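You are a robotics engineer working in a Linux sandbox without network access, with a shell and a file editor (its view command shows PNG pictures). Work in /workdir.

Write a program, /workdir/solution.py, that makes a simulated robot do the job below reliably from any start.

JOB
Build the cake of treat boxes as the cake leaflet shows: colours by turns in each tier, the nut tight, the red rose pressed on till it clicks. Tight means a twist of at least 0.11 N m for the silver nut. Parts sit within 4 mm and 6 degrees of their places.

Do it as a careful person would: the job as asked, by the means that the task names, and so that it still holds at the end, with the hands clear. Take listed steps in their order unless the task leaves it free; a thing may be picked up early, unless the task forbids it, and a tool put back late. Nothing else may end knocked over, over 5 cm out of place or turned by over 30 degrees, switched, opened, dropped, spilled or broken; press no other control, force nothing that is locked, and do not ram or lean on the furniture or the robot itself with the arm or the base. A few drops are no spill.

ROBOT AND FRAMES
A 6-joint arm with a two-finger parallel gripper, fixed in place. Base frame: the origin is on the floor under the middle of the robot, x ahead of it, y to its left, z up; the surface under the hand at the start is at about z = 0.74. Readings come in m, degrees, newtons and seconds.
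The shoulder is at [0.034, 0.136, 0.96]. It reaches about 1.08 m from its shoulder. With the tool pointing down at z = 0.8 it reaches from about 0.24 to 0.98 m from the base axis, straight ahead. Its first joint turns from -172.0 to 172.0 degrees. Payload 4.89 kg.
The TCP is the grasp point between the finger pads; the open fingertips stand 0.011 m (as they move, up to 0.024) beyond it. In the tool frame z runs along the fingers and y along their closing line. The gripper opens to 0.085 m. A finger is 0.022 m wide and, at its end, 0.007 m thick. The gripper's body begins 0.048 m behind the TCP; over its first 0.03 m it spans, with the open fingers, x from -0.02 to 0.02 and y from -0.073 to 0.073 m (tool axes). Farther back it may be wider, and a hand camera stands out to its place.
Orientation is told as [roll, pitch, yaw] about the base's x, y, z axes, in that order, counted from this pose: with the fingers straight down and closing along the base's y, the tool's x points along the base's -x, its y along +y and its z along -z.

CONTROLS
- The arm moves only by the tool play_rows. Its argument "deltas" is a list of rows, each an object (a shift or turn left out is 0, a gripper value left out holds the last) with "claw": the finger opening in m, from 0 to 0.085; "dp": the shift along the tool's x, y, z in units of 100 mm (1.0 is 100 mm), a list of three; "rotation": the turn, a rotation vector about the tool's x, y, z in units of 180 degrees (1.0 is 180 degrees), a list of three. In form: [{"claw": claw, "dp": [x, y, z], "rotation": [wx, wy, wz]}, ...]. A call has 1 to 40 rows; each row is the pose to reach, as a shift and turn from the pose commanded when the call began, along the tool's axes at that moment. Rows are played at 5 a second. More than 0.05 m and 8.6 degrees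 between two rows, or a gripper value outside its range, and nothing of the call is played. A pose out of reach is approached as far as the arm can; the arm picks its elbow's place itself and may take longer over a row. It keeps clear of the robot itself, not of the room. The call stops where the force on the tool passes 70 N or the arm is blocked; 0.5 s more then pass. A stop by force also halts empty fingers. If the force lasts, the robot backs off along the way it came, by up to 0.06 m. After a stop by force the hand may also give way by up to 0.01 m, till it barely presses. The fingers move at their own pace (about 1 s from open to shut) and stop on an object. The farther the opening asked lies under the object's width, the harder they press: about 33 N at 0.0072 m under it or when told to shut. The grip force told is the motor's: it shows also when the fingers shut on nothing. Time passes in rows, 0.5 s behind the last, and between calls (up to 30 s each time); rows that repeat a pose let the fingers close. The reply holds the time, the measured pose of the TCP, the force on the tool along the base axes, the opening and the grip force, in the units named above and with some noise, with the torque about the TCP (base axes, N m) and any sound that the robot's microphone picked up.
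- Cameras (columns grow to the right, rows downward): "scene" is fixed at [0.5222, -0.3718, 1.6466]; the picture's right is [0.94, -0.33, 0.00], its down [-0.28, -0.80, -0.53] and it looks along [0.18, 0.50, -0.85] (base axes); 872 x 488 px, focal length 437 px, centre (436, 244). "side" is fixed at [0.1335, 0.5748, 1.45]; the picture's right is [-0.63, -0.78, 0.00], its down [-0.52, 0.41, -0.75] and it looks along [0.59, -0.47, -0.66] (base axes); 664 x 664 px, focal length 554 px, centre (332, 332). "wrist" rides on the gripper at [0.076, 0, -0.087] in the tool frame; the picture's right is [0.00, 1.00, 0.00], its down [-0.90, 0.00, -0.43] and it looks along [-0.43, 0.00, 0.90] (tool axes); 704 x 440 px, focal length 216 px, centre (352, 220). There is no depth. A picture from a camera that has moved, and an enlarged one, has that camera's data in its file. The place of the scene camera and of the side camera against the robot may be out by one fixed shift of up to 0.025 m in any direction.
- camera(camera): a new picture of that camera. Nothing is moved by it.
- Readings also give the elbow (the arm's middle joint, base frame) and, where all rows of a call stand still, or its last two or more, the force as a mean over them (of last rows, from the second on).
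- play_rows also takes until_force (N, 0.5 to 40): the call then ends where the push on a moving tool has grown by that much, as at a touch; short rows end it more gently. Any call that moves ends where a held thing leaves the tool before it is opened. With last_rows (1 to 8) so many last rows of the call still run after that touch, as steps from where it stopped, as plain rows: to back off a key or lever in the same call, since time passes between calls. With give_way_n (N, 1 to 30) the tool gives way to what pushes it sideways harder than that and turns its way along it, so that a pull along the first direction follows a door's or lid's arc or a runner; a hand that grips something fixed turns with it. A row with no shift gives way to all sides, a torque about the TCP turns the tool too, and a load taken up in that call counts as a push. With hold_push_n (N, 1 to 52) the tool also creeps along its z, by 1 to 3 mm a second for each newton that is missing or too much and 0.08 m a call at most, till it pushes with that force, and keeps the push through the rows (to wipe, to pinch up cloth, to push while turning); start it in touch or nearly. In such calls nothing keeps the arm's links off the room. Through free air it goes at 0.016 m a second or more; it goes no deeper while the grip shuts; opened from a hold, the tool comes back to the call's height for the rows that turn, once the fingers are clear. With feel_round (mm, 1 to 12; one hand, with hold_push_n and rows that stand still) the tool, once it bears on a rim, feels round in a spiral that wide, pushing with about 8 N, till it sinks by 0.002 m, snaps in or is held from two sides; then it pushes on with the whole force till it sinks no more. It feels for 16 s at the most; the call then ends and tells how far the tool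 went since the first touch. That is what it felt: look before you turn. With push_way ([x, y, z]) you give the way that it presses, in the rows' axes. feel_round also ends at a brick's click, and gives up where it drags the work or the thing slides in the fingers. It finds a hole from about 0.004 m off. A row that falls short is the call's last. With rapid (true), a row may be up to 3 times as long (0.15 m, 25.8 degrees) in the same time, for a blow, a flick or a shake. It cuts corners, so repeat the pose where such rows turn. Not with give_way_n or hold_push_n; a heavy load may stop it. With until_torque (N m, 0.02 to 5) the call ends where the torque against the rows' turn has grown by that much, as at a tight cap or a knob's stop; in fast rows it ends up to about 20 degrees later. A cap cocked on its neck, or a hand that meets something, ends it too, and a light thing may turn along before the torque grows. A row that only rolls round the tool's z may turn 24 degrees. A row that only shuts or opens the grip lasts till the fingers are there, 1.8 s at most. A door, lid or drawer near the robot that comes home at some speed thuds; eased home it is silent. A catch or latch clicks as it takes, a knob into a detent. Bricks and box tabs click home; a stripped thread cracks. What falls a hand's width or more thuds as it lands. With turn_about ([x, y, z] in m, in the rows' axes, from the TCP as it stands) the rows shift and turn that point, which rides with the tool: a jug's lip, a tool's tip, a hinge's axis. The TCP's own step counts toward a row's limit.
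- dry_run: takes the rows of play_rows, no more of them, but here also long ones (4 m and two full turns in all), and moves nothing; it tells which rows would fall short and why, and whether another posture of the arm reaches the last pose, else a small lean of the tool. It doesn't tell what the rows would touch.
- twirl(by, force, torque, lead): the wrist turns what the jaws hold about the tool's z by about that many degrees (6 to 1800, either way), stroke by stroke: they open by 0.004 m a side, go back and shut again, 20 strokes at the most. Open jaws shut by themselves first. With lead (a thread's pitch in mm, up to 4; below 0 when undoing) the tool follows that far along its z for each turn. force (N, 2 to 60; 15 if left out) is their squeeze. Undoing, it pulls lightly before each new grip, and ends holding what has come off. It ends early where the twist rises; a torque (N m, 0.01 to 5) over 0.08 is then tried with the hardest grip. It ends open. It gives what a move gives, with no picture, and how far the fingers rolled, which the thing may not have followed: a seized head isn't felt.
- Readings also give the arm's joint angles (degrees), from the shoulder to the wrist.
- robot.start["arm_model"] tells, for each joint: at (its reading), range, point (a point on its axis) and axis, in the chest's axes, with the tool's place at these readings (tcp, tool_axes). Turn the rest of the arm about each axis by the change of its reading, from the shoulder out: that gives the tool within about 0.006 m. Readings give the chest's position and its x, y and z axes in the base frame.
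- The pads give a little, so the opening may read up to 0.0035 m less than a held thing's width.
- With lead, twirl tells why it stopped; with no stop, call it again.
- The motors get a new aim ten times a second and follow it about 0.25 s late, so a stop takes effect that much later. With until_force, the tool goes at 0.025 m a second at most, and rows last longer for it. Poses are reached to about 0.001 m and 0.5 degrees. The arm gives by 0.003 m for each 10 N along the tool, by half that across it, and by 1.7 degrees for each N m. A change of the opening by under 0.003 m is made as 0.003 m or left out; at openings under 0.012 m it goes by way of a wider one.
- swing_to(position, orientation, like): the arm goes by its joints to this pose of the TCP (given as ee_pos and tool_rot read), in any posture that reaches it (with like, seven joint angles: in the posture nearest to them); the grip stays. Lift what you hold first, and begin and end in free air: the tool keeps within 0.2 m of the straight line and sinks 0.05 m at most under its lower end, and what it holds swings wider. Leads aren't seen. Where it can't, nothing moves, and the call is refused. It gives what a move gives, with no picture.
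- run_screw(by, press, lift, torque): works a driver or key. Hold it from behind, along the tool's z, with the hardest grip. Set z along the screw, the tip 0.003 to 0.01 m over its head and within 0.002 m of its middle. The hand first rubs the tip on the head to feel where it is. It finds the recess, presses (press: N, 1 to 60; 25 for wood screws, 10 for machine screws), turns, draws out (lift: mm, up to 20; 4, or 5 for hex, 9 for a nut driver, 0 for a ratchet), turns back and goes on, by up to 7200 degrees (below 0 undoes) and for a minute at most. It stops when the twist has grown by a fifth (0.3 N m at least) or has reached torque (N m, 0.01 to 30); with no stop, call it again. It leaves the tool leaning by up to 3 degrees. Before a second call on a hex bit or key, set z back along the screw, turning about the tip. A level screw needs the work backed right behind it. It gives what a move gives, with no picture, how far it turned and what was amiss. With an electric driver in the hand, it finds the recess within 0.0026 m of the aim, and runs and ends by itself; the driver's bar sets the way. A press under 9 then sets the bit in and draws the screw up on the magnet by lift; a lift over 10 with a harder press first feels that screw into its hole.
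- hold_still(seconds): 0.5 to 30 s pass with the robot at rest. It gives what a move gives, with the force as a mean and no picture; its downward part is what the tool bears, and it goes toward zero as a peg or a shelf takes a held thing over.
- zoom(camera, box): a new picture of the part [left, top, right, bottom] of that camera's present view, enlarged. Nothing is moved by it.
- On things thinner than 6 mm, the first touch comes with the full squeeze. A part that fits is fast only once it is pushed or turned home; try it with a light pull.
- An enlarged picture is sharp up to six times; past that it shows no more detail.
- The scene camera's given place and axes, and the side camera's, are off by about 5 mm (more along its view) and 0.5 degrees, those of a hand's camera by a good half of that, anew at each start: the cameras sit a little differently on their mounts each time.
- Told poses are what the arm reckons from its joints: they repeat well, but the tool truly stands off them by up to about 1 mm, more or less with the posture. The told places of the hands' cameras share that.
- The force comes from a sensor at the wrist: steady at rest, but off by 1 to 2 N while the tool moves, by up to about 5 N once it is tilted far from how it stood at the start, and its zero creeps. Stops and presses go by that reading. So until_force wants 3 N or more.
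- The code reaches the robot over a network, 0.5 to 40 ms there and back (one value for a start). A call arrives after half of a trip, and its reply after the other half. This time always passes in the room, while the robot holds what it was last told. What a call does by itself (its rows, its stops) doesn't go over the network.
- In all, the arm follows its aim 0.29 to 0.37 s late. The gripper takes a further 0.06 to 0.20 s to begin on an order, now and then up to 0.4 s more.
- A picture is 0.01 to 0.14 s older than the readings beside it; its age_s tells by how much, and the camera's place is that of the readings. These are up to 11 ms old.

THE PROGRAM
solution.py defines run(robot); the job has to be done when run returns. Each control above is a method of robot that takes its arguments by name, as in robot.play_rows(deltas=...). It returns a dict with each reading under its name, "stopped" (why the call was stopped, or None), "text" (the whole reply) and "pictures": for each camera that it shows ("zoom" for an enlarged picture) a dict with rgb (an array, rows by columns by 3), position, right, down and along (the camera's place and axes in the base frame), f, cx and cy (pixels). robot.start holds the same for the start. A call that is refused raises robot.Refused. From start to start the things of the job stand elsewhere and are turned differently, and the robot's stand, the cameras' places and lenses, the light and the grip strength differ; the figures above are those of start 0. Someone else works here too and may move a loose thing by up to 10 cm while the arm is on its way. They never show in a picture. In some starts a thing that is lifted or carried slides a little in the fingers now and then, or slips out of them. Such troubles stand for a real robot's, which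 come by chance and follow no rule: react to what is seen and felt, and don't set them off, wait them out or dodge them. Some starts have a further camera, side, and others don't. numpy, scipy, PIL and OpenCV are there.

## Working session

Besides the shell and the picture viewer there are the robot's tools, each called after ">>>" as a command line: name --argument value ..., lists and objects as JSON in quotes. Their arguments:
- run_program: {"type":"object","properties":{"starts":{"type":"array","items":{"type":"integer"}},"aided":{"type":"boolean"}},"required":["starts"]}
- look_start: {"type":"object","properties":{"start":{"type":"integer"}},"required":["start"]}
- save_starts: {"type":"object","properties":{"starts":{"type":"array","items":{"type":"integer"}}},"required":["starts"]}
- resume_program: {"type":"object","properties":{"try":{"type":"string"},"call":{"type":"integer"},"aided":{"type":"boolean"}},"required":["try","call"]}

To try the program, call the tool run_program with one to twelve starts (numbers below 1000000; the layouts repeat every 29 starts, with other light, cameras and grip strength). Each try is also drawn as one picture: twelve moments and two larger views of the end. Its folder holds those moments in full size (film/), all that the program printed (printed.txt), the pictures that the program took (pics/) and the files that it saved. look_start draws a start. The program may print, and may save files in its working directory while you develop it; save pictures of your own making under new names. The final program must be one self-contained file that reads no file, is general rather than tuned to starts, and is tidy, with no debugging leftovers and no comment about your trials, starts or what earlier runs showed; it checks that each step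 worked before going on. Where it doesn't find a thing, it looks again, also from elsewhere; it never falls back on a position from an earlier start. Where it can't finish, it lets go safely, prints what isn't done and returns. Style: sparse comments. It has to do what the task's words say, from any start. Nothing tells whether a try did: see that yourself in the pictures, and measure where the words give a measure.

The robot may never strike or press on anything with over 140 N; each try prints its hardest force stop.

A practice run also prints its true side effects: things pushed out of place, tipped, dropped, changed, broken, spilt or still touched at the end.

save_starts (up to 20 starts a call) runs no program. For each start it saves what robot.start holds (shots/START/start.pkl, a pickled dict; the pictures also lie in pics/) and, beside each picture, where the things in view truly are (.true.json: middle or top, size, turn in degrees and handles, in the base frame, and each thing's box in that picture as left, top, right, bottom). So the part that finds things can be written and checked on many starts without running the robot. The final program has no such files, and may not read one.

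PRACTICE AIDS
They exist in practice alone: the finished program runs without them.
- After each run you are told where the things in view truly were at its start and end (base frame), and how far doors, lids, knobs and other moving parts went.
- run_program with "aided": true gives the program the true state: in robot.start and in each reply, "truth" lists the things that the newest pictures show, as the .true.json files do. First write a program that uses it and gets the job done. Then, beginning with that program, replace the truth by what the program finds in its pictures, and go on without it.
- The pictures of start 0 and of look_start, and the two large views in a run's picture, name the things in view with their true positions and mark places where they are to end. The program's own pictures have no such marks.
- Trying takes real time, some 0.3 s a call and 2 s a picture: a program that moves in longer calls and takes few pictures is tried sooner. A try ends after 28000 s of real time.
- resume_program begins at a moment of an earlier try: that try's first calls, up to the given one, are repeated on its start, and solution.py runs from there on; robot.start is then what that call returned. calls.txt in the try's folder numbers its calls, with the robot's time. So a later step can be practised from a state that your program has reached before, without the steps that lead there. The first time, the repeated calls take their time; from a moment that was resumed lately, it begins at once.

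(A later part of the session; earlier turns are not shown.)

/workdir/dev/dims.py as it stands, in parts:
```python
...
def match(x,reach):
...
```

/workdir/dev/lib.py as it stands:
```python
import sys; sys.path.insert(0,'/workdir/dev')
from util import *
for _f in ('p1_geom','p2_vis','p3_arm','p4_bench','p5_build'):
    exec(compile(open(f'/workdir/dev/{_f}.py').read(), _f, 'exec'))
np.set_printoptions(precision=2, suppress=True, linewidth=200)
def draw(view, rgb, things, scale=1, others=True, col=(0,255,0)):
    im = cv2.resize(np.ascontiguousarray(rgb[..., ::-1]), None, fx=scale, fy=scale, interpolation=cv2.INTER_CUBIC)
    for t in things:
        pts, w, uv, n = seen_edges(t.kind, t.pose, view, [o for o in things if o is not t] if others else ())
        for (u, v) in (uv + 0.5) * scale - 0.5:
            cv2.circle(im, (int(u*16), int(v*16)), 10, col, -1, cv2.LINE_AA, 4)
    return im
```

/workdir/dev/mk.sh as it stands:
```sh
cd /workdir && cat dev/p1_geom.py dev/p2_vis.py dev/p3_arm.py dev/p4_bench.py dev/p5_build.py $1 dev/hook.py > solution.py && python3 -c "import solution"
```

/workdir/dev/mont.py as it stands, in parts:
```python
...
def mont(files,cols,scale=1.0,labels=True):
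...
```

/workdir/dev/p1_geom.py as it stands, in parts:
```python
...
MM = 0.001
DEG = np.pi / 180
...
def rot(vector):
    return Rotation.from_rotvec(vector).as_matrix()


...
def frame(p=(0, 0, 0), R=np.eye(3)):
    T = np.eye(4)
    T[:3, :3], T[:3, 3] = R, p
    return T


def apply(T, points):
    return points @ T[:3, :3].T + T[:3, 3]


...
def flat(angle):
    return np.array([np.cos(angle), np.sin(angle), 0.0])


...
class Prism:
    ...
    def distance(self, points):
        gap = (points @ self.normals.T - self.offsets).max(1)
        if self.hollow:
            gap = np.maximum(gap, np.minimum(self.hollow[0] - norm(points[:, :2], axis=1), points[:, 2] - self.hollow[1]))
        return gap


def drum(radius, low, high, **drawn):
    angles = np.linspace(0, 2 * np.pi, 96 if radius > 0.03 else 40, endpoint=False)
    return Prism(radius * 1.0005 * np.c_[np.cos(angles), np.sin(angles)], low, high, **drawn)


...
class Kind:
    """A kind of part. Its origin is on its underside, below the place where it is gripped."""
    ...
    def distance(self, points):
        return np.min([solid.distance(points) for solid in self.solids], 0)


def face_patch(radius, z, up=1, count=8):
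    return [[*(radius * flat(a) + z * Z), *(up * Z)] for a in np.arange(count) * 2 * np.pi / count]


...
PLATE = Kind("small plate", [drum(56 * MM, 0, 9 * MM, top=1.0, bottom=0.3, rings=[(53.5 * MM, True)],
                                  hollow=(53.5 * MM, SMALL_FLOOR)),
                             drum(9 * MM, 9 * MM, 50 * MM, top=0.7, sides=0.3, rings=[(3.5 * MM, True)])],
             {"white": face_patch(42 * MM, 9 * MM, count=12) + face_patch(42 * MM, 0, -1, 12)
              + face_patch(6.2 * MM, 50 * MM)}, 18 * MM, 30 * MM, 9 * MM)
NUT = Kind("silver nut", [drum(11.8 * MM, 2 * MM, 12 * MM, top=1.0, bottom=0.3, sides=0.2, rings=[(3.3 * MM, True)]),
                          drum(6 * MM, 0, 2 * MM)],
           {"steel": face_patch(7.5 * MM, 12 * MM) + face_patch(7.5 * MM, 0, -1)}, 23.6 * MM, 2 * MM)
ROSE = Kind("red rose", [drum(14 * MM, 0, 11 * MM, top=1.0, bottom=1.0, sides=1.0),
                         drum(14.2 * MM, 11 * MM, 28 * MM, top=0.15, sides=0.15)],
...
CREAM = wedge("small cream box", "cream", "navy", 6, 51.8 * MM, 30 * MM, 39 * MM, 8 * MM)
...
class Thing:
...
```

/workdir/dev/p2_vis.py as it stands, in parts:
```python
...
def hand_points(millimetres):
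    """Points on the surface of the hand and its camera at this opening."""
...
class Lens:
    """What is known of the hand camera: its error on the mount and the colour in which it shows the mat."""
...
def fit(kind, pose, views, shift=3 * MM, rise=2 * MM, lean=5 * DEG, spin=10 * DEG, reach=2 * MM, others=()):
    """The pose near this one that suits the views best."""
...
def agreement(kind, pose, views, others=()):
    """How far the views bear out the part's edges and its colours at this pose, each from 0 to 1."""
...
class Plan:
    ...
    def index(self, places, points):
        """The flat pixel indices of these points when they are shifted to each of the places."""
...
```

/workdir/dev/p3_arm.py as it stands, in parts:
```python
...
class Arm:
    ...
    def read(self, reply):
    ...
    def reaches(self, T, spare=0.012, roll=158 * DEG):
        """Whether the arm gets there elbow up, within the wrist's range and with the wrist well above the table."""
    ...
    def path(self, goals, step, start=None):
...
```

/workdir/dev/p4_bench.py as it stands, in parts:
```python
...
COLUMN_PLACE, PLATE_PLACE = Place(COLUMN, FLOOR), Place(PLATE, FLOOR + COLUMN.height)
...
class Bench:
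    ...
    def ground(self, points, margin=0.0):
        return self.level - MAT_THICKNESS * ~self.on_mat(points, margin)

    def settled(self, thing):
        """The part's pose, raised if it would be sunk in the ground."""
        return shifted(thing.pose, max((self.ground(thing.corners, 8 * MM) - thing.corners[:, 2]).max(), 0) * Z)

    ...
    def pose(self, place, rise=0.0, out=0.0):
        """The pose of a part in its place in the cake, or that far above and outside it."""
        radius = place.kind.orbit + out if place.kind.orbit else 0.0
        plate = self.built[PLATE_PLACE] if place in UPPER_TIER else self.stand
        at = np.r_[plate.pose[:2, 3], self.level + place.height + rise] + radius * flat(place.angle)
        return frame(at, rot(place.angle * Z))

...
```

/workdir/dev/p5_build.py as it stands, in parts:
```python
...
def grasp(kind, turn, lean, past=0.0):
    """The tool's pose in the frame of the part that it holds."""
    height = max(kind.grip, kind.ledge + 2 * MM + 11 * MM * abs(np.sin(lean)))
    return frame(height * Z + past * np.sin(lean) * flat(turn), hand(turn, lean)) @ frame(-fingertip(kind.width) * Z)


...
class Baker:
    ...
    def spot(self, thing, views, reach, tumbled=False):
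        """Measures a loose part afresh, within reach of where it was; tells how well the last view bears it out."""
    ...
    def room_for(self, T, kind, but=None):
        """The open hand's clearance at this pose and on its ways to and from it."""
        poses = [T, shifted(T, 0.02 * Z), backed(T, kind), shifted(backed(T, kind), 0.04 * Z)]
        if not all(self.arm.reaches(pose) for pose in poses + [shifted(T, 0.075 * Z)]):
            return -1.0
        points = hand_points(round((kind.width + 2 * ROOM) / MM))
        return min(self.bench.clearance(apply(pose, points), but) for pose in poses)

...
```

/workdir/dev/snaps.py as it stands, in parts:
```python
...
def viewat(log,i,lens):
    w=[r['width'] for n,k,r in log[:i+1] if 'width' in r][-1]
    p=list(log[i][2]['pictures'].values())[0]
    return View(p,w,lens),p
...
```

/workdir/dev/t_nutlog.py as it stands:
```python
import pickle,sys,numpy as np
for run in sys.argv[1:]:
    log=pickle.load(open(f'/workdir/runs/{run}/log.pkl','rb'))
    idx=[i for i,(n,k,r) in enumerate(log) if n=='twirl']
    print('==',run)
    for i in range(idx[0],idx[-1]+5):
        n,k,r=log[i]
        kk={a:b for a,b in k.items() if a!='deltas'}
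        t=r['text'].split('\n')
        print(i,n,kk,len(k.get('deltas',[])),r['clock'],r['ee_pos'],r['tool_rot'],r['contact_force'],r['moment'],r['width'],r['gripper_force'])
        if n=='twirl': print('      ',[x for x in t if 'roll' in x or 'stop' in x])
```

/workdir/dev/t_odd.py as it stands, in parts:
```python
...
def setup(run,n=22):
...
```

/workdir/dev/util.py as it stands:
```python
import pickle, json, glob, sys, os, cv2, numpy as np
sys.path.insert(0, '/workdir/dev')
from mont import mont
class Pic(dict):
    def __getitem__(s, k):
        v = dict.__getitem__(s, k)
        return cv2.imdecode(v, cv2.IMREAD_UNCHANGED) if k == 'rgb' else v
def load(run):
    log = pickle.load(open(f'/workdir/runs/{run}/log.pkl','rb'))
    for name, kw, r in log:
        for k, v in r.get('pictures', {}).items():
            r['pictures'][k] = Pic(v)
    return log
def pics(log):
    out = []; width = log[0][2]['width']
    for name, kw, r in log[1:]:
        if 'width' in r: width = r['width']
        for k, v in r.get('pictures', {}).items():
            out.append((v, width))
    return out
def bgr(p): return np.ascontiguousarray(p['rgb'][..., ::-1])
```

```bash
cd /workdir && awk '/^\[37[0-9]/,/^\[425/' runs/019_start45/out.txt | cut -c1-200; python3 dev/t_nutlog.py 019_start45 | head -12 | cut -c1-250; cat dev/snaps.py
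```

```text
[370 690s] spot False 0.97 [<silver nut [557.   17.3 748.7] yaw 2 tilt 0 s 0.98>]
[372 694s] gripped True 0.023 [0.  0.2 0.6] lean 0
[374 696s] inspect [-0.41 -0.08 -0.27] [ 0.23  0.39 -0.19] 0.97
[375 698s] DROP 1 <silver nut [556.4  17.9 819.8] yaw -69 tilt 0 s 1.00> stand [695.91  79.9  749.01]
Trying again: dropped on purpose.
[383 714s] stand [0.38 0.07] 0.63
[383 714s] check 0 <silver nut [696.3  80.3 874. ] yaw -0 tilt 0 s 0.18> misfit 0.6
[391 734s] hunt 0 [<silver nut [564.3 -14.3 747.4] yaw 0 tilt 1 s 0.81>] []
[393 738s] spot False 0.92 [<silver nut [563.6 -14.2 749.1] yaw -57 tilt 1 s 0.92>]
[395 741s] spot False 0.78 [<silver nut [564.5 -14.3 744.6] yaw -1 tilt 2 s 0.84>]
[397 745s] gripped True 0.0237 [0.2 0.  0.4] lean 2
[399 747s] inspect [-0.11  0.3   0.16] [-0.03 -0.12 -0.35] 0.79
[401 751s] inspect [ 0.02 -0.03 -0.01] [-0.08  0.11 -0.36] 0.8
[402 751s] stand [-0.15  0.03] 0.89
[406 761s] rests at 121.33709990609142 [0.2 0.4 0.3]
[412 775s] stand [ 0.04 -0.17] 0.67
[412 775s] check 0 <silver nut [696.   80.  873.1] yaw -0 tilt 0 s 0.35> misfit 0.7
[415 845s] twirl None [695.83  79.47 897.71]
[417 907s] twirl None [695.93  79.57 898.41]
[419 940s] STOPPED twirl the grip shut on nothing [0.6977, 0.0804, 0.905] 0.0058
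[419 940s] twirl the grip shut on nothing [697.03  80.17 904.51]
[421 943s] stroke False 0.0058 0.13301899959451305
[423 956s] STOPPED twirl the twist at the wrist rose to the torque asked for [0.6961, 0.0801, 0.9047] 0.0128
[423 956s] twirl the twist at the wrist rose to the torque asked for [695.43  79.87 904.21]
[425 959s] stroke False 0.0058 0.0330188830571383
== 019_start45
415 twirl {'by': 900, 'force': 15, 'lead': 1.0, 'torque': 0.08} 0 844.9 [0.6965, 0.0797, 0.8982] [-0.2, -0.7, -5.4] [-0.2, 0.2, -0.4] [-0.03, -0.03, 0.02] 0.0355 0.0
       ['fingers rolled: 900.0']
416 play_rows {} 2 845.9 [0.6966, 0.0797, 0.8982] [-0.3, 0.0, -4.9] [0.0, 0.5, -0.4] [-0.06, 0.03, 0.0] 0.0355 0.1
417 twirl {'by': 900, 'force': 15, 'lead': 1.0, 'torque': 0.08} 0 907.1 [0.6966, 0.0798, 0.8989] [-0.1, -0.7, -5.3] [0.0, 0.2, -0.1] [-0.04, 0.02, 0.01] 0.0355 0.0
       ['fingers rolled: 900.0']
418 play_rows {} 2 908.1 [0.6965, 0.0801, 0.8989] [-0.2, 0.1, -4.6] [0.1, 0.3, 0.1] [-0.06, 0.01, -0.01] 0.0355 0.0
419 twirl {'by': 900, 'force': 15, 'lead': 1.0, 'torque': 0.08} 0 940.4 [0.6977, 0.0804, 0.905] [0.1, -0.3, 25.1] [-0.2, 0.3, -0.4] [-0.06, -0.06, -0.02] 0.0058 35.8
       ['fingers rolled: 330.0', 'stopped: the grip shut on nothing']
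420 play_rows {} 6 942.2 [0.6966, 0.0797, 0.905] [-0.1, 0.2, -4.9] [2.4, -2.2, -0.2] [0.0, -0.09, 0.01] 0.0058 35.6
421 play_rows {} 1 943.0 [0.6966, 0.0797, 0.905] [0.0, 0.2, -5.0] [2.0, -1.9, -0.1] [-0.04, -0.11, 0.0] 0.0058 35.8
422 play_rows {} 1 944.4 [0.6961, 0.0804, 0.9047] [0.0, 0.2, -5.0] [0.2, 0.1, 0.0] [-0.01, 0.04, 0.0] 0.0358 0.1
exec(open('/workdir/dev/lib.py').read())
KINDS={k.name:k for k in (STAND,)+PARTS}
def viewat(log,i,lens):
    w=[r['width'] for n,k,r in log[:i+1] if 'width' in r][-1]
    p=list(log[i][2]['pictures'].values())[0]
    return View(p,w,lens),p
if __name__=='__main__':
    run=sys.argv[1]; log=load(run); snaps=pickle.load(open(f'/workdir/runs/{run}/snaps.pkl','rb'))
    ims=[]
    for i in map(int,sys.argv[2].split(',')):
        lens=Lens(); S=[s for s in snaps if s[0]==i]
        if S: lens.error=S[0][1]
        v,p=viewat(log,i,lens)
        im=draw(v,p['rgb'],[Thing(KINDS[n],T) for n,T in S[-1][2]] if S else [])
        cv2.putText(im,str(i),(5,20),0,0.7,(0,255,255),2); ims.append(im)
    cv2.imwrite('/workdir/pics/m.png',mont(ims,int(sys.argv[3]),float(sys.argv[4])))Traceback (most recent call last):
  File "/workdir/dev/t_nutlog.py", line 10, in <module>
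    print(i,n,kk,len(k.get('deltas',[])),r['clock'],r['ee_pos'],r['tool_rot'],r['contact_force'],r['moment'],r['width'],r['gripper_force'])
                                         ~^^^^^^^^^
KeyError: 'clock'
```

View /workdir/runs/019_start45/film.png

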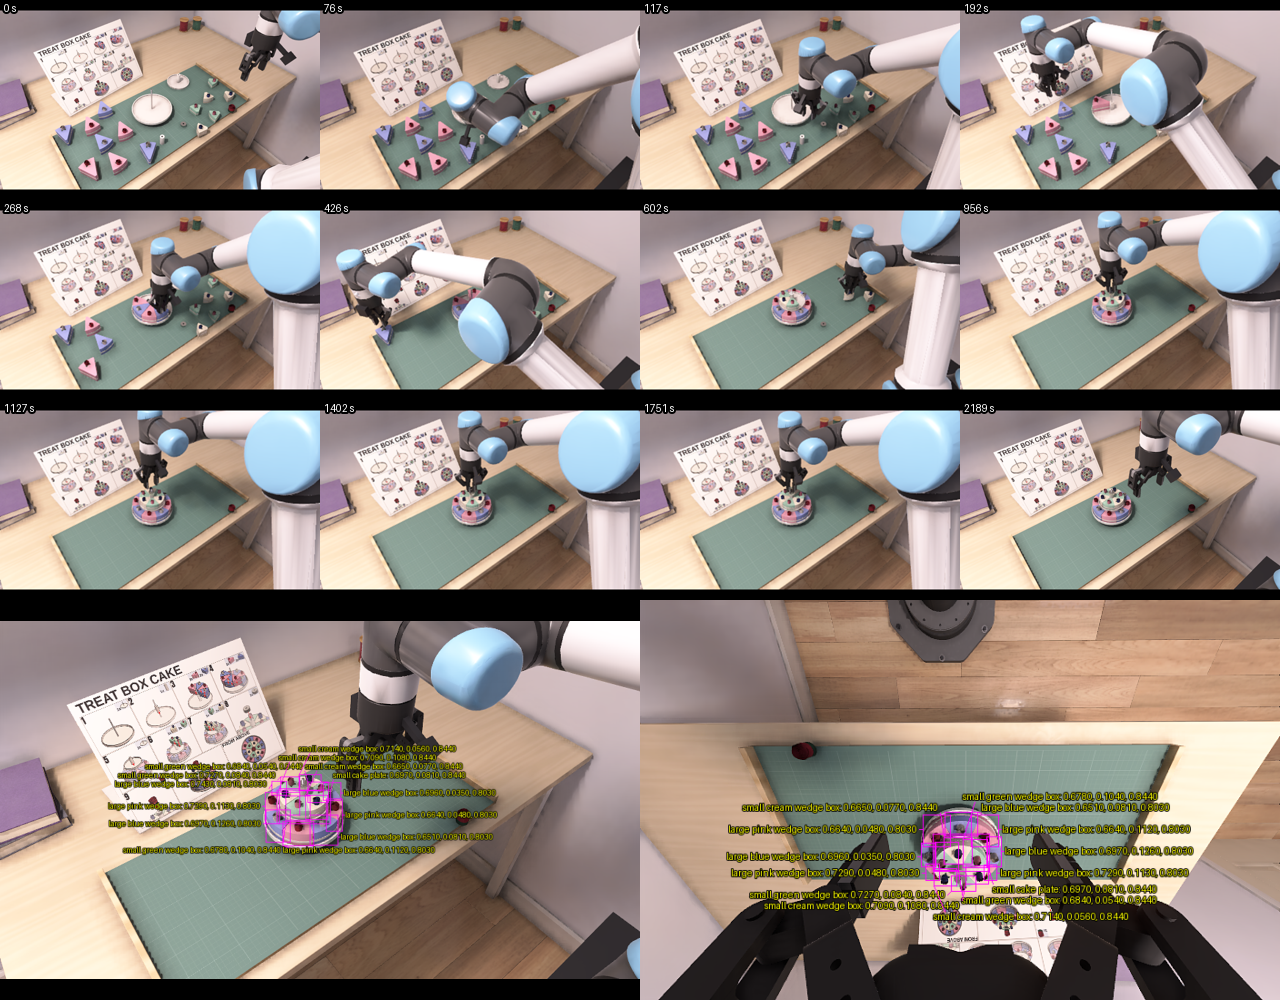

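```bash
cd /workdir && cat > dev/raw.py <<'E'
exec(open('/workdir/dev/lib.py').read())
run=sys.argv[1]; log=load(run); ims=[]
for i in map(int,sys.argv[2].split(',')):
    p=list(log[i][2]['pictures'].values())[0]
    im=np.ascontiguousarray(p['rgb'][...,::-1]); cv2.putText(im,str(i),(5,20),0,0.7,(0,255,255),2); ims.append(im)
cv2.imwrite('/workdir/pics/m.png',mont(ims,int(sys.argv[3]),float(sys.argv[4])))
E
python3 dev/raw.py 019_start45 370,393,395,399,410,412,463,465 2 0.9 || sed -n 405,470p runs/019_start45/calls.txt | grep zoom
```

```text
(no output)
```

View /workdir/pics/m.png

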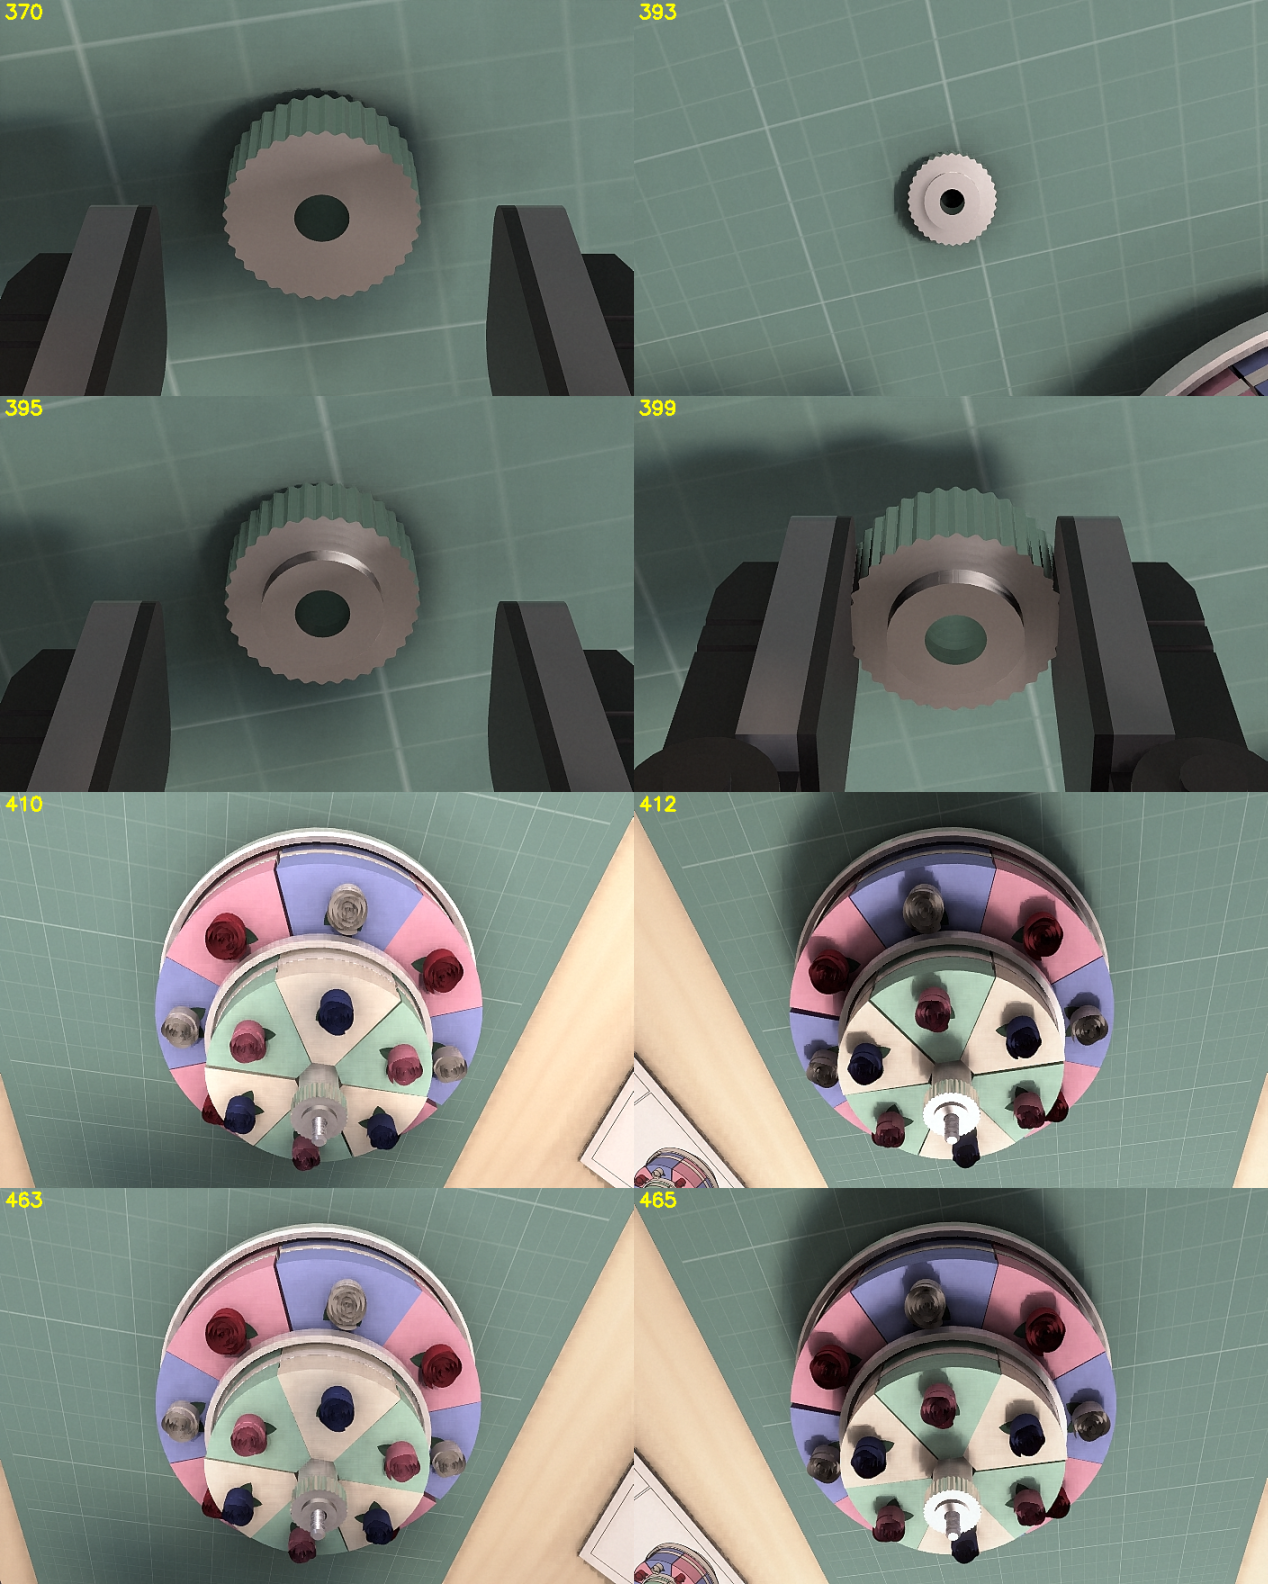

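```bash
cd /workdir && export OMP_NUM_THREADS=1 OPENBLAS_NUM_THREADS=1 && cat dev/lib.py dev/t_odd.py | head -70; python3 dev/raw.py 019_start47 397,399 2 0.9; grep survey runs/019_start47/out.txt | cut -c1-200
```

```text
import sys; sys.path.insert(0,'/workdir/dev')
from util import *
for _f in ('p1_geom','p2_vis','p3_arm','p4_bench','p5_build'):
    exec(compile(open(f'/workdir/dev/{_f}.py').read(), _f, 'exec'))
np.set_printoptions(precision=2, suppress=True, linewidth=200)
def draw(view, rgb, things, scale=1, others=True, col=(0,255,0)):
    im = cv2.resize(np.ascontiguousarray(rgb[..., ::-1]), None, fx=scale, fy=scale, interpolation=cv2.INTER_CUBIC)
    for t in things:
        pts, w, uv, n = seen_edges(t.kind, t.pose, view, [o for o in things if o is not t] if others else ())
        for (u, v) in (uv + 0.5) * scale - 0.5:
            cv2.circle(im, (int(u*16), int(v*16)), 10, col, -1, cv2.LINE_AA, 4)
    return im
exec(open('/workdir/dev/snaps.py').read().split("if __name__")[0])
import time
Thing.__repr__ = lambda t: "<%s %s yaw %.0f tilt %.0f s %.2f>" % (t.kind.name, (t.pose[:3, 3] / MM).round(1), yaw(t.pose) / DEG, tilt(t.pose) / DEG, t.score)
from replay import replay
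def setup(run,n=22):
    c=f'/workdir/runs/{run}/setup.pkl'
    if not os.path.exists(c):
        b,g,log=replay(run,n)
        pickle.dump((b.arm.lens.error,b.arm.lens.mat,b.bench.stand.pose,b.bench.low,b.bench.high),open(c,'wb'))
    e,m,st,lo,hi=pickle.load(open(c,'rb'))
    lens=Lens(); lens.error=e; lens.mat=m
    return load(run),lens,Bench(st,lo,hi),None
[22 35s] survey [696.49  80.61 748.98] [ 0.49 -0.32] [0.84 0.48] [0.92 1.02] missing [] odd [<red rose [559.8 132.6 748.3] yaw 2 tilt 3 s 0.75>] doubtful [<column [ 795.7 -227.1  749.2] yaw 1 tilt 14 
```

View /workdir/pics/m.png

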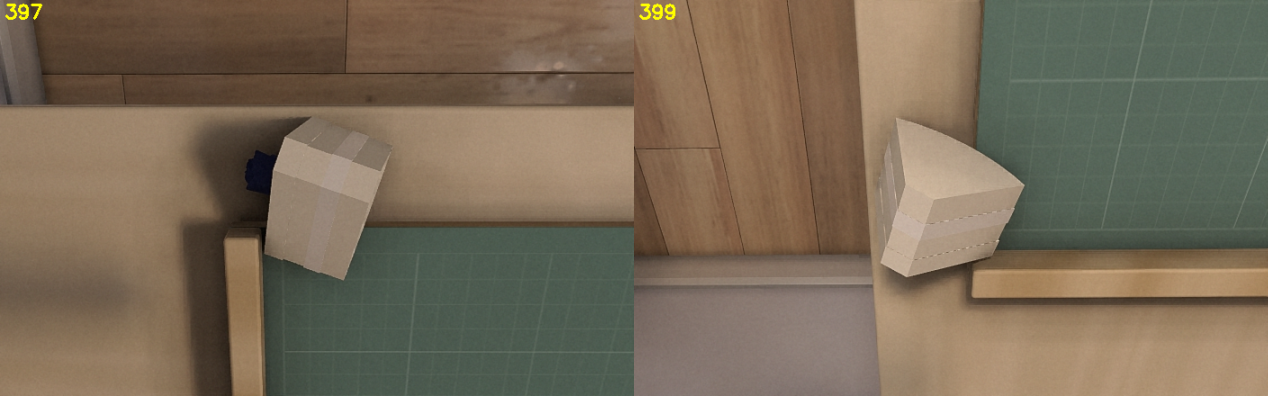

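```bash
cd /workdir && export OMP_NUM_THREADS=1 OPENBLAS_NUM_THREADS=1 && cat > dev/t_47.py <<'E'
exec(open('/workdir/dev/t_odd.py').read())
def note(*a): print('     ',*a)
def snap(*a): pass
log,lens,bench,_=setup('019_start47')
class R_: start=log[0][2]
b=Baker(R_); b.bench=bench
bench.built[PLATE_PLACE]=Thing(PLATE,bench.pose(PLATE_PLACE))
import os
if not os.path.exists('/workdir/dev/p47.pkl'):
    V=[viewat(log,i,lens)[0] for i in (397,399)]
    th=Thing(CREAM,frame([0.478,-0.28,0.759],rot(101*DEG*X))); bench.loose=[th]
    b.spot(th,V,0.03,True); pickle.dump(th.pose,open('/workdir/dev/p47.pkl','wb'))
th=Thing(CREAM,pickle.load(open('/workdir/dev/p47.pkl','rb'))); bench.loose=[th]
print(th,th.pose[:3,2],'handle',apply(th.pose,0.038*Z)/MM,bench.low,bench.high)
rows=[]
for turn in range(0,360,15):
  for lean in (0,15,25,35,-25,-45,-60,-75):
    for past in (6,3,0):
        T=bench.settled(th)@grasp(CREAM,turn*DEG,lean*DEG,past*MM)
        if T[2,2]<-0.5:
            pts=apply(T,hand_points(28))
            rows.append((b.room_for(T,CREAM,th)/MM,turn,lean,past,np.arccos(-T[2,2])/DEG,b.arm.reaches(T),(pts[:,2]-bench.ground(pts)).min()/MM,[round(f.distance(pts).min()/MM,1) for f in bench.fixed[1:2]]))
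for r in sorted(rows,key=lambda r:-min(r[6],r[7][0]))[:20]: print(r)
E
python3 -u dev/t_47.py
```

```text
      spot True 0.46 [<small cream box [ 473.3 -279.4  761.5] yaw 152 tilt 99 s 0.46>, <small cream box [ 458.1 -341.   772.9] yaw -178 tilt 157 s 0.28>]
<small cream box [ 473.3 -279.4  761.5] yaw 152 tilt 99 s 1.00> [-0.29 -0.94 -0.16] handle [ 462.28 -315.21  755.31] [ 0.49 -0.32] [0.84 0.48]
(-1000.0, 300, -60, 0, np.float64(43.522800041120874), np.False_, np.float64(8.677081277163934), [np.float64(7.6)])
(np.float64(6.832743745614724), 300, -75, 0, np.float64(30.958952435868092), np.True_, np.float64(10.873488401326291), [np.float64(6.8)])
(np.float64(10.431767094770116), 315, -75, 0, np.float64(41.78604707500599), np.True_, np.float64(6.301891142101224), [np.float64(10.4)])
(-1000.0, 300, -60, 3, np.float64(43.522800041120874), np.False_, np.float64(6.256889977881097), [np.float64(6.4)])
(np.float64(5.595620788826818), 300, -75, 3, np.float64(30.958952435868092), np.True_, np.float64(8.174115761306888), [np.float64(5.6)])
(np.float64(4.617750107189026), 285, -60, 0, np.float64(39.605878429895164), np.True_, np.float64(13.713391667315221), [np.float64(4.6)])
(-1000.0, 315, -60, 0, np.float64(51.334281074746364), np.False_, np.float64(4.420149499756554), [np.float64(10.2)])
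(np.float64(4.050657686428316), 300, -75, 6, np.float64(30.958952435868092), np.True_, np.float64(5.474743121287484), [np.float64(4.1)])
(np.float64(4.021777320531272), 285, -60, 3, np.float64(39.605878429895164), np.True_, np.float64(11.157158025068004), [np.float64(4.0)])
(np.float64(3.978630010244455), 285, -75, 0, np.float64(24.753914634839855), np.True_, np.float64(16.052029599733284), [np.float64(4.0)])
(np.float64(8.758614122905406), 315, -75, 3, np.float64(41.78604707500599), np.True_, np.float64(3.938211803759306), [np.float64(8.8)])
(-1000.0, 300, -60, 6, np.float64(43.522800041120874), np.False_, np.float64(3.8366986785981494), [np.float64(5.5)])
(np.float64(3.636052850100435), 285, -75, 3, np.float64(24.753914634839855), np.True_, np.float64(13.2009214425296), [np.float64(3.6)])
(np.float64(3.29347568995636), 285, -75, 6, np.float64(24.753914634839855), np.True_, np.float64(10.349813285325803), [np.float64(3.3)])
(np.float64(3.076673047773981), 285, -60, 6, np.float64(39.605878429895164), np.True_, np.float64(8.600924382820896), [np.float64(3.1)])
(-1000.0, 330, -75, 0, np.float64(54.546157630573994), np.True_, np.float64(2.648784620352451), [np.float64(14.4)])
(-1000.0, 315, -60, 3, np.float64(51.334281074746364), np.False_, np.float64(2.300932580928783), [np.float64(8.7)])
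(np.float64(2.0685676239238364), 270, -75, 0, np.float64(26.629066590306785), np.True_, np.float64(13.74195304954251), [np.float64(2.1)])
(np.float64(6.645182516334183), 315, -75, 6, np.float64(41.78604707500599), np.True_, np.float64(1.5745324654172776), [np.float64(6.6)])
(np.float64(1.2481337554880456), 270, -60, 0, np.float64(40.73572540913026), np.True_, np.float64(11.4432117769655), [np.float64(1.2)])
```

```bash
cd /workdir && export OMP_NUM_THREADS=1 OPENBLAS_NUM_THREADS=1 && rm dev/p47.pkl && sed -i 's/frame(\[0.478,-0.28,0.759\],rot(101\*DEG\*X))/frame([0.4784,-0.2799,0.758],rot(swing(np.array([-0.29,-0.94,-0.19])))@rot(-86*DEG*Z))/' dev/t_47.py && python3 -u dev/t_47.py | sed 's/np.float64//g' | cut -c1-200
```

```text
      spot True 0.82 [<small cream box [ 478.4 -279.8  758. ] yaw -86 tilt 101 s 0.83>, <small cream box [ 457.6 -340.6  781.8] yaw -178 tilt 157 s 0.28>]
<small cream box [ 478.4 -279.8  758. ] yaw -86 tilt 101 s 1.00> [-0.29 -0.94 -0.19] handle [ 467.27 -315.43  750.82] [ 0.49 -0.32] [0.84 0.48]
((1.6145829268708334), 180, -75, 0, (33.33639727038338), np.True_, (1.2208492460241693), [(1.6)])
((-0.29187135289060473), 165, -60, 0, (41.35713658440065), np.True_, (4.052553603875686), [(-0.3)])
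((-0.3369071615878516), 165, -75, 3, (26.636804855245394), np.True_, (3.4875352505056023), [(-0.3)])
((-0.6987390958248987), 165, -75, 0, (26.636804855245394), np.True_, (6.3163796522057725), [(-0.7)])
(-1000.0, 180, -60, 0, (45.71415831404052), np.False_, (-0.878728822403807), [(2.7)])
((-1.0770898586278024), 165, -60, 3, (41.35713658440065), np.True_, (1.5162810987313646), [(-1.1)])
(-1000.0, 180, -75, 3, (33.33639727038338), np.True_, (-1.4327711484264372), [(0.5)])
(-1000.0, 165, -60, 6, (41.35713658440065), np.True_, (-1.0199914064129567), [(-1.5)])
(-1000.0, 165, -75, 6, (26.636804855245394), np.True_, (0.6586908488053211), [(-2.6)])
((-2.909727455742963), 150, -75, 0, (27.375252708850283), np.True_, (4.917406413436409), [(-2.9)])
(-1000.0, 195, -75, 0, (44.211515531198614), np.True_, (-3.2282974084609783), [(5.1)])
(-1000.0, 180, -60, 3, (45.71415831404052), np.False_, (-3.2578997805130516), [(1.7)])
((-3.728360176911074), 150, -60, 0, (41.81009813703899), np.True_, (3.11610908642157), [(-3.7)])
(-1000.0, 180, -75, 6, (33.33639727038338), np.True_, (-4.086391542877044), [(-0.6)])
(-1000.0, 150, -60, 3, (41.81009813703899), np.True_, (0.5955778140793733), [(-4.3)])
(-1000.0, 195, -60, 0, (53.713326953510204), np.False_, (-4.994115455673853), [(5.6)])
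(-1000.0, 195, -75, 3, (44.211515531198614), np.True_, (-5.525853951095283), [(3.4)])
((-5.5922681683057), 150, -75, 3, (27.375252708850283), np.True_, (2.1061190755760073), [(-5.6)])
(-1000.0, 180, -60, 6, (45.71415831404052), np.False_, (-5.637070738622407), [(0.6)])
(-1000.0, 150, -60, 6, (41.81009813703899), np.True_, (-1.9249534582628236), [(-6.2)])
```

```bash
cd /workdir && export OMP_NUM_THREADS=1 OPENBLAS_NUM_THREADS=1 && cat > dev/t_collar.py <<'E'
exec(open('/workdir/dev/t_odd.py').read())
def note(*a): pass
log,lens,bench,_=setup('019_start45')
V=[viewat(log,i,lens)[0] for i in (393,395)]; H=[viewat(log,399,lens)[0]]
U=[viewat(log,i,lens)[0] for i in (368,370)]
def mk(r,h,tot=12):
    return Kind("silver nut", [drum(11.8 * MM, h * MM, tot * MM, top=1.0, bottom=1.0, sides=0.2, rings=[(3.4 * MM, True)]),
                          drum(r * MM, 0, h * MM, top=1.0, bottom=1.0, rings=[(3.4 * MM, False)])],
           {"steel": face_patch(9.5 * MM, tot * MM) + face_patch(9.5 * MM, h*MM, -1)}, 23.6 * MM, 2 * MM)
for r in (7,7.25,7.5,7.8):
  for h in (2,2.5,3,3.5,4):
    K=mk(r,h)
    p=fit(K,frame([0.564,-0.0143,0.761],rot(np.pi*X)),V,lean=0.1*DEG)
    q=fit(K,frame([0.557,0.0173,0.749]),U,lean=0.1*DEG)
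    print(r,h,p[:3,3]/MM,np.round([agreement(K,p,[v])[0] for v in V],2),q[:3,3]/MM,np.round([agreement(K,q,[v])[0] for v in U],2))
E
python3 -u dev/t_collar.py
```

```text
7 2 [564.01 -14.35 759.2 ] [0.8  0.78] [557.17  17.28 748.1 ] [0.98 0.96]
7 2.5 [564.03 -14.34 759.45] [0.8  0.78] [557.17  17.28 748.09] [0.97 0.97]
7 3 [564.04 -14.38 759.64] [0.8  0.77] [557.17  17.28 748.05] [0.97 0.96]
7 3.5 [564.03 -14.42 759.96] [0.81 0.74] [557.19  17.28 748.03] [0.96 0.92]
7 4 [564.01 -14.44 760.52] [0.81 0.67] [557.21  17.28 748.04] [0.95 0.88]
7.25 2 [564.08 -14.4  759.04] [0.87 0.82] [557.17  17.28 748.1 ] [0.98 0.96]
7.25 2.5 [564.08 -14.41 759.27] [0.87 0.83] [557.17  17.28 748.09] [0.97 0.97]
7.25 3 [564.08 -14.41 759.52] [0.87 0.82] [557.17  17.28 748.05] [0.97 0.96]
7.25 3.5 [564.07 -14.43 759.87] [0.87 0.77] [557.19  17.28 748.03] [0.96 0.92]
7.25 4 [564.04 -14.44 760.3 ] [0.87 0.69] [557.21  17.28 748.04] [0.95 0.88]
7.5 2 [564.12 -14.37 759.07] [0.87 0.83] [557.17  17.28 748.1 ] [0.98 0.96]
7.5 2.5 [564.13 -14.37 759.26] [0.87 0.85] [557.17  17.28 748.09] [0.97 0.97]
7.5 3 [564.13 -14.39 759.48] [0.87 0.85] [557.17  17.28 748.05] [0.97 0.96]
7.5 3.5 [564.12 -14.42 759.75] [0.87 0.8 ] [557.19  17.28 748.03] [0.96 0.92]
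7.5 4 [564.12 -14.45 759.89] [0.86 0.71] [557.21  17.28 748.04] [0.95 0.88]
7.8 2 [564.11 -14.37 759.15] [0.82 0.82] [557.17  17.28 748.1 ] [0.98 0.96]
7.8 2.5 [564.13 -14.38 759.37] [0.82 0.84] [557.17  17.28 748.09] [0.97 0.97]
7.8 3 [564.14 -14.4  759.57] [0.82 0.82] [557.17  17.28 748.05] [0.97 0.96]
7.8 3.5 [564.12 -14.42 759.87] [0.81 0.77] [557.19  17.28 748.03] [0.96 0.92]
7.8 4 [564.12 -14.43 760.2 ] [0.8  0.69] [557.21  17.28 748.04] [0.95 0.88]
```

```bash
cd /workdir && python3 - <<'E'
p='dev/p1_geom.py'; s=open(p).read()
old=s[s.index('NUT = Kind("silver nut"'):s.index('ROSE = Kind("red rose"')]
new='''COLLAR = Kind("collar", [drum(7.4 * MM, 0, 3 * MM, bottom=1.0, sides=1.0)], {})
NUT = Kind("silver nut", [drum(11.8 * MM, 3 * MM, 11 * MM, top=1.0, bottom=0.3, sides=0.2, rings=[(3.4 * MM, True)]),
                          drum(7.4 * MM, 0, 3 * MM, bottom=0.5, rings=[(3.4 * MM, False)])],
           {"steel": face_patch(7.5 * MM, 11 * MM) + face_patch(5.4 * MM, 0, -1)}, 23.6 * MM, 2 * MM)
'''
s=s.replace(old,new); open(p,'w').write(s)
E
export OMP_NUM_THREADS=1 OPENBLAS_NUM_THREADS=1; cat > dev/t_collar2.py <<'E'
exec(open('/workdir/dev/t_odd.py').read())
import re,glob
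def note(*a): pass
OV=frame(14*MM*Z,rot(np.pi*X))
for d in sorted(glob.glob('/workdir/runs/01[4579]_*')):
    run=d.split('/')[-1]; log=load(run); snaps=pickle.load(open(d+'/snaps.pkl','rb'))
    lens=Lens(); lens.error=snaps[0][1]
    out=[]
    for l in open(d+'/out.txt'):
        m=re.match(r'\[(\d+) .*spot (\w+) ([\d.]+) \[<silver nut \[([^\]]*)\] yaw (-?\d+) tilt (\d+)',l)
        if m and float(m[3])>0.5 and log[int(m[1])][0]=='zoom':
            v=viewat(log,int(m[1]),lens)[0]; p=np.array(m[4].split(),float)*MM+MM*Z; t=int(m[6])*DEG
            C=[fit(NUT,frame(p,rot(t*flat(a))),[v],lean=10*DEG,reach=3*MM) for a in (np.arange(8)*np.pi/4 if t>0.2 else [0])]
            up=max(C,key=lambda T:agreement(NUT,T,[v])[0])
            dn=fit(NUT,up@OV,[v],shift=1*MM,rise=1*MM,lean=2*DEG,reach=1*MM)
            out.append('%s t%s %.2f %.2f C%.2f/%.2f'%(m[1],m[6],agreement(NUT,up,[v])[0],agreement(NUT,dn,[v])[0],agreement(COLLAR,up@OV,[v])[0],agreement(COLLAR,dn,[v])[0]))
    print(run,' | '.join(out),flush=True)
E
python3 -u dev/t_collar2.py
```

```text
014_start11 355 t0 0.96 0.65 C0.12/0.12 | 357 t0 0.92 0.54 C0.14/0.13
014_start13 427 t0 0.96 0.67 C0.19/0.19 | 429 t0 0.94 0.57 C0.24/0.23
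014_start14 364 t0 0.96 0.65 C0.15/0.16 | 366 t0 0.94 0.65 C0.19/0.18
014_start15 324 t0 0.99 0.76 C0.25/0.25 | 326 t0 0.95 0.65 C0.13/0.15
014_start4 354 t0 0.95 0.65 C0.21/0.22 | 356 t0 0.93 0.63 C0.29/0.33
014_start5 348 t0 0.94 0.61 C0.11/0.11 | 350 t0 0.95 0.54 C0.15/0.15
014_start6 397 t0 0.99 0.69 C0.12/0.12 | 399 t0 0.92 0.58 C0.20/0.21
014_start7 321 t0 0.96 0.66 C0.22/0.23 | 323 t0 0.94 0.62 C0.32/0.31
015_start10 328 t0 0.97 0.71 C0.16/0.17 | 330 t0 0.93 0.69 C0.19/0.21
015_start12 318 t0 0.96 0.65 C0.16/0.15 | 320 t0 0.95 0.63 C0.20/0.20
015_start16 326 t0 0.96 0.66 C0.11/0.11 | 328 t0 0.95 0.64 C0.15/0.13
015_start17 326 t0 0.95 0.59 C0.19/0.20 | 328 t0 0.93 0.56 C0.22/0.21
015_start18 320 t0 0.98 0.75 C0.17/0.18 | 322 t0 0.94 0.64 C0.28/0.24
015_start19 315 t0 0.97 0.68 C0.12/0.14 | 317 t0 0.94 0.65 C0.10/0.14
015_start8 339 t0 0.95 0.59 C0.15/0.16 | 341 t0 0.95 0.61 C0.27/0.27
015_start9 350 t48 0.89 0.44 C0.11/0.11 | 352 t48 0.89 0.41 C0.09/0.17 | 354 t48 0.94 0.73 C0.15/0.16 | 366 t0 0.96 0.64 C0.14/0.15 | 368 t0 0.94 0.62 C0.15/0.17
017_start37 330 t0 0.97 0.66 C0.23/0.22 | 332 t0 0.95 0.67 C0.35/0.37
017_start38 339 t46 0.91 0.44 C0.08/0.08 | 341 t47 0.90 0.55 C0.10/0.10 | 343 t47 0.95 0.74 C0.15/0.16 | 355 t0 0.98 0.69 C0.14/0.14 | 357 t0 0.93 0.64 C0.17/0.16
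017_start39 344 t0 0.98 0.71 C0.10/0.11 | 346 t0 0.94 0.65 C0.14/0.14
017_start40 397 t0 0.96 0.63 C0.20/0.21 | 399 t0 0.93 0.62 C0.32/0.30
017_start41 328 t0 0.97 0.67 C0.16/0.16 | 330 t0 0.95 0.60 C0.25/0.26
017_start42 381 t0 0.96 0.67 C0.19/0.19 | 383 t0 0.94 0.58 C0.22/0.22
017_start43 336 t0 0.96 0.67 C0.10/0.11 | 338 t0 0.95 0.65 C0.16/0.17
017_start44 338 t0 0.99 0.72 C0.15/0.16 | 340 t0 0.94 0.55 C0.23/0.23
019_start45 368 t0 0.96 0.70 C0.16/0.17 | 370 t0 0.95 0.66 C0.20/0.22 | 393 t1 0.94 0.83 C0.61/0.75 | 395 t2 0.78 0.85 C0.63/0.65
019_start46 296 t0 0.97 0.56 C0.05/0.04 | 433 t0 0.96 0.71 C0.18/0.17 | 435 t0 0.95 0.61 C0.21/0.22
019_start47 
019_start48 47 t0 0.89 0.46 C0.06/0.11 | 388 t0 0.96 0.68 C0.22/0.22 | 390 t0 0.94 0.58 C0.24/0.25
019_start58 367 t0 0.96 0.66 C0.18/0.17 | 369 t0 0.95 0.65 C0.23/0.23 | 392 t0 0.96 0.66 C0.16/0.16 | 394 t0 0.96 0.55 C0.23/0.23
019_start59 395 t42 0.87 0.45 C0.11/0.10 | 397 t41 0.90 0.44 C0.20/0.28 | 399 t41 0.93 0.72 C0.19/0.17 | 411 t0 0.97 0.64 C0.12/0.12 | 413 t0 0.95 0.64 C0.15/0.16
019_start60 417 t43 0.86 0.51 C0.19/0.18 | 419 t43 0.88 0.46 C0.15/0.18 | 421 t43 0.91 0.66 C0.26/0.28 | 433 t0 0.95 0.59 C0.17/0.18 | 435 t0 0.94 0.58 C0.24/0.21
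019_start61 47 t0 0.94 0.57 C0.20/0.17 | 405 t0 0.96 0.70 C0.20/0.23 | 407 t0 0.96 0.63 C0.33/0.32
```

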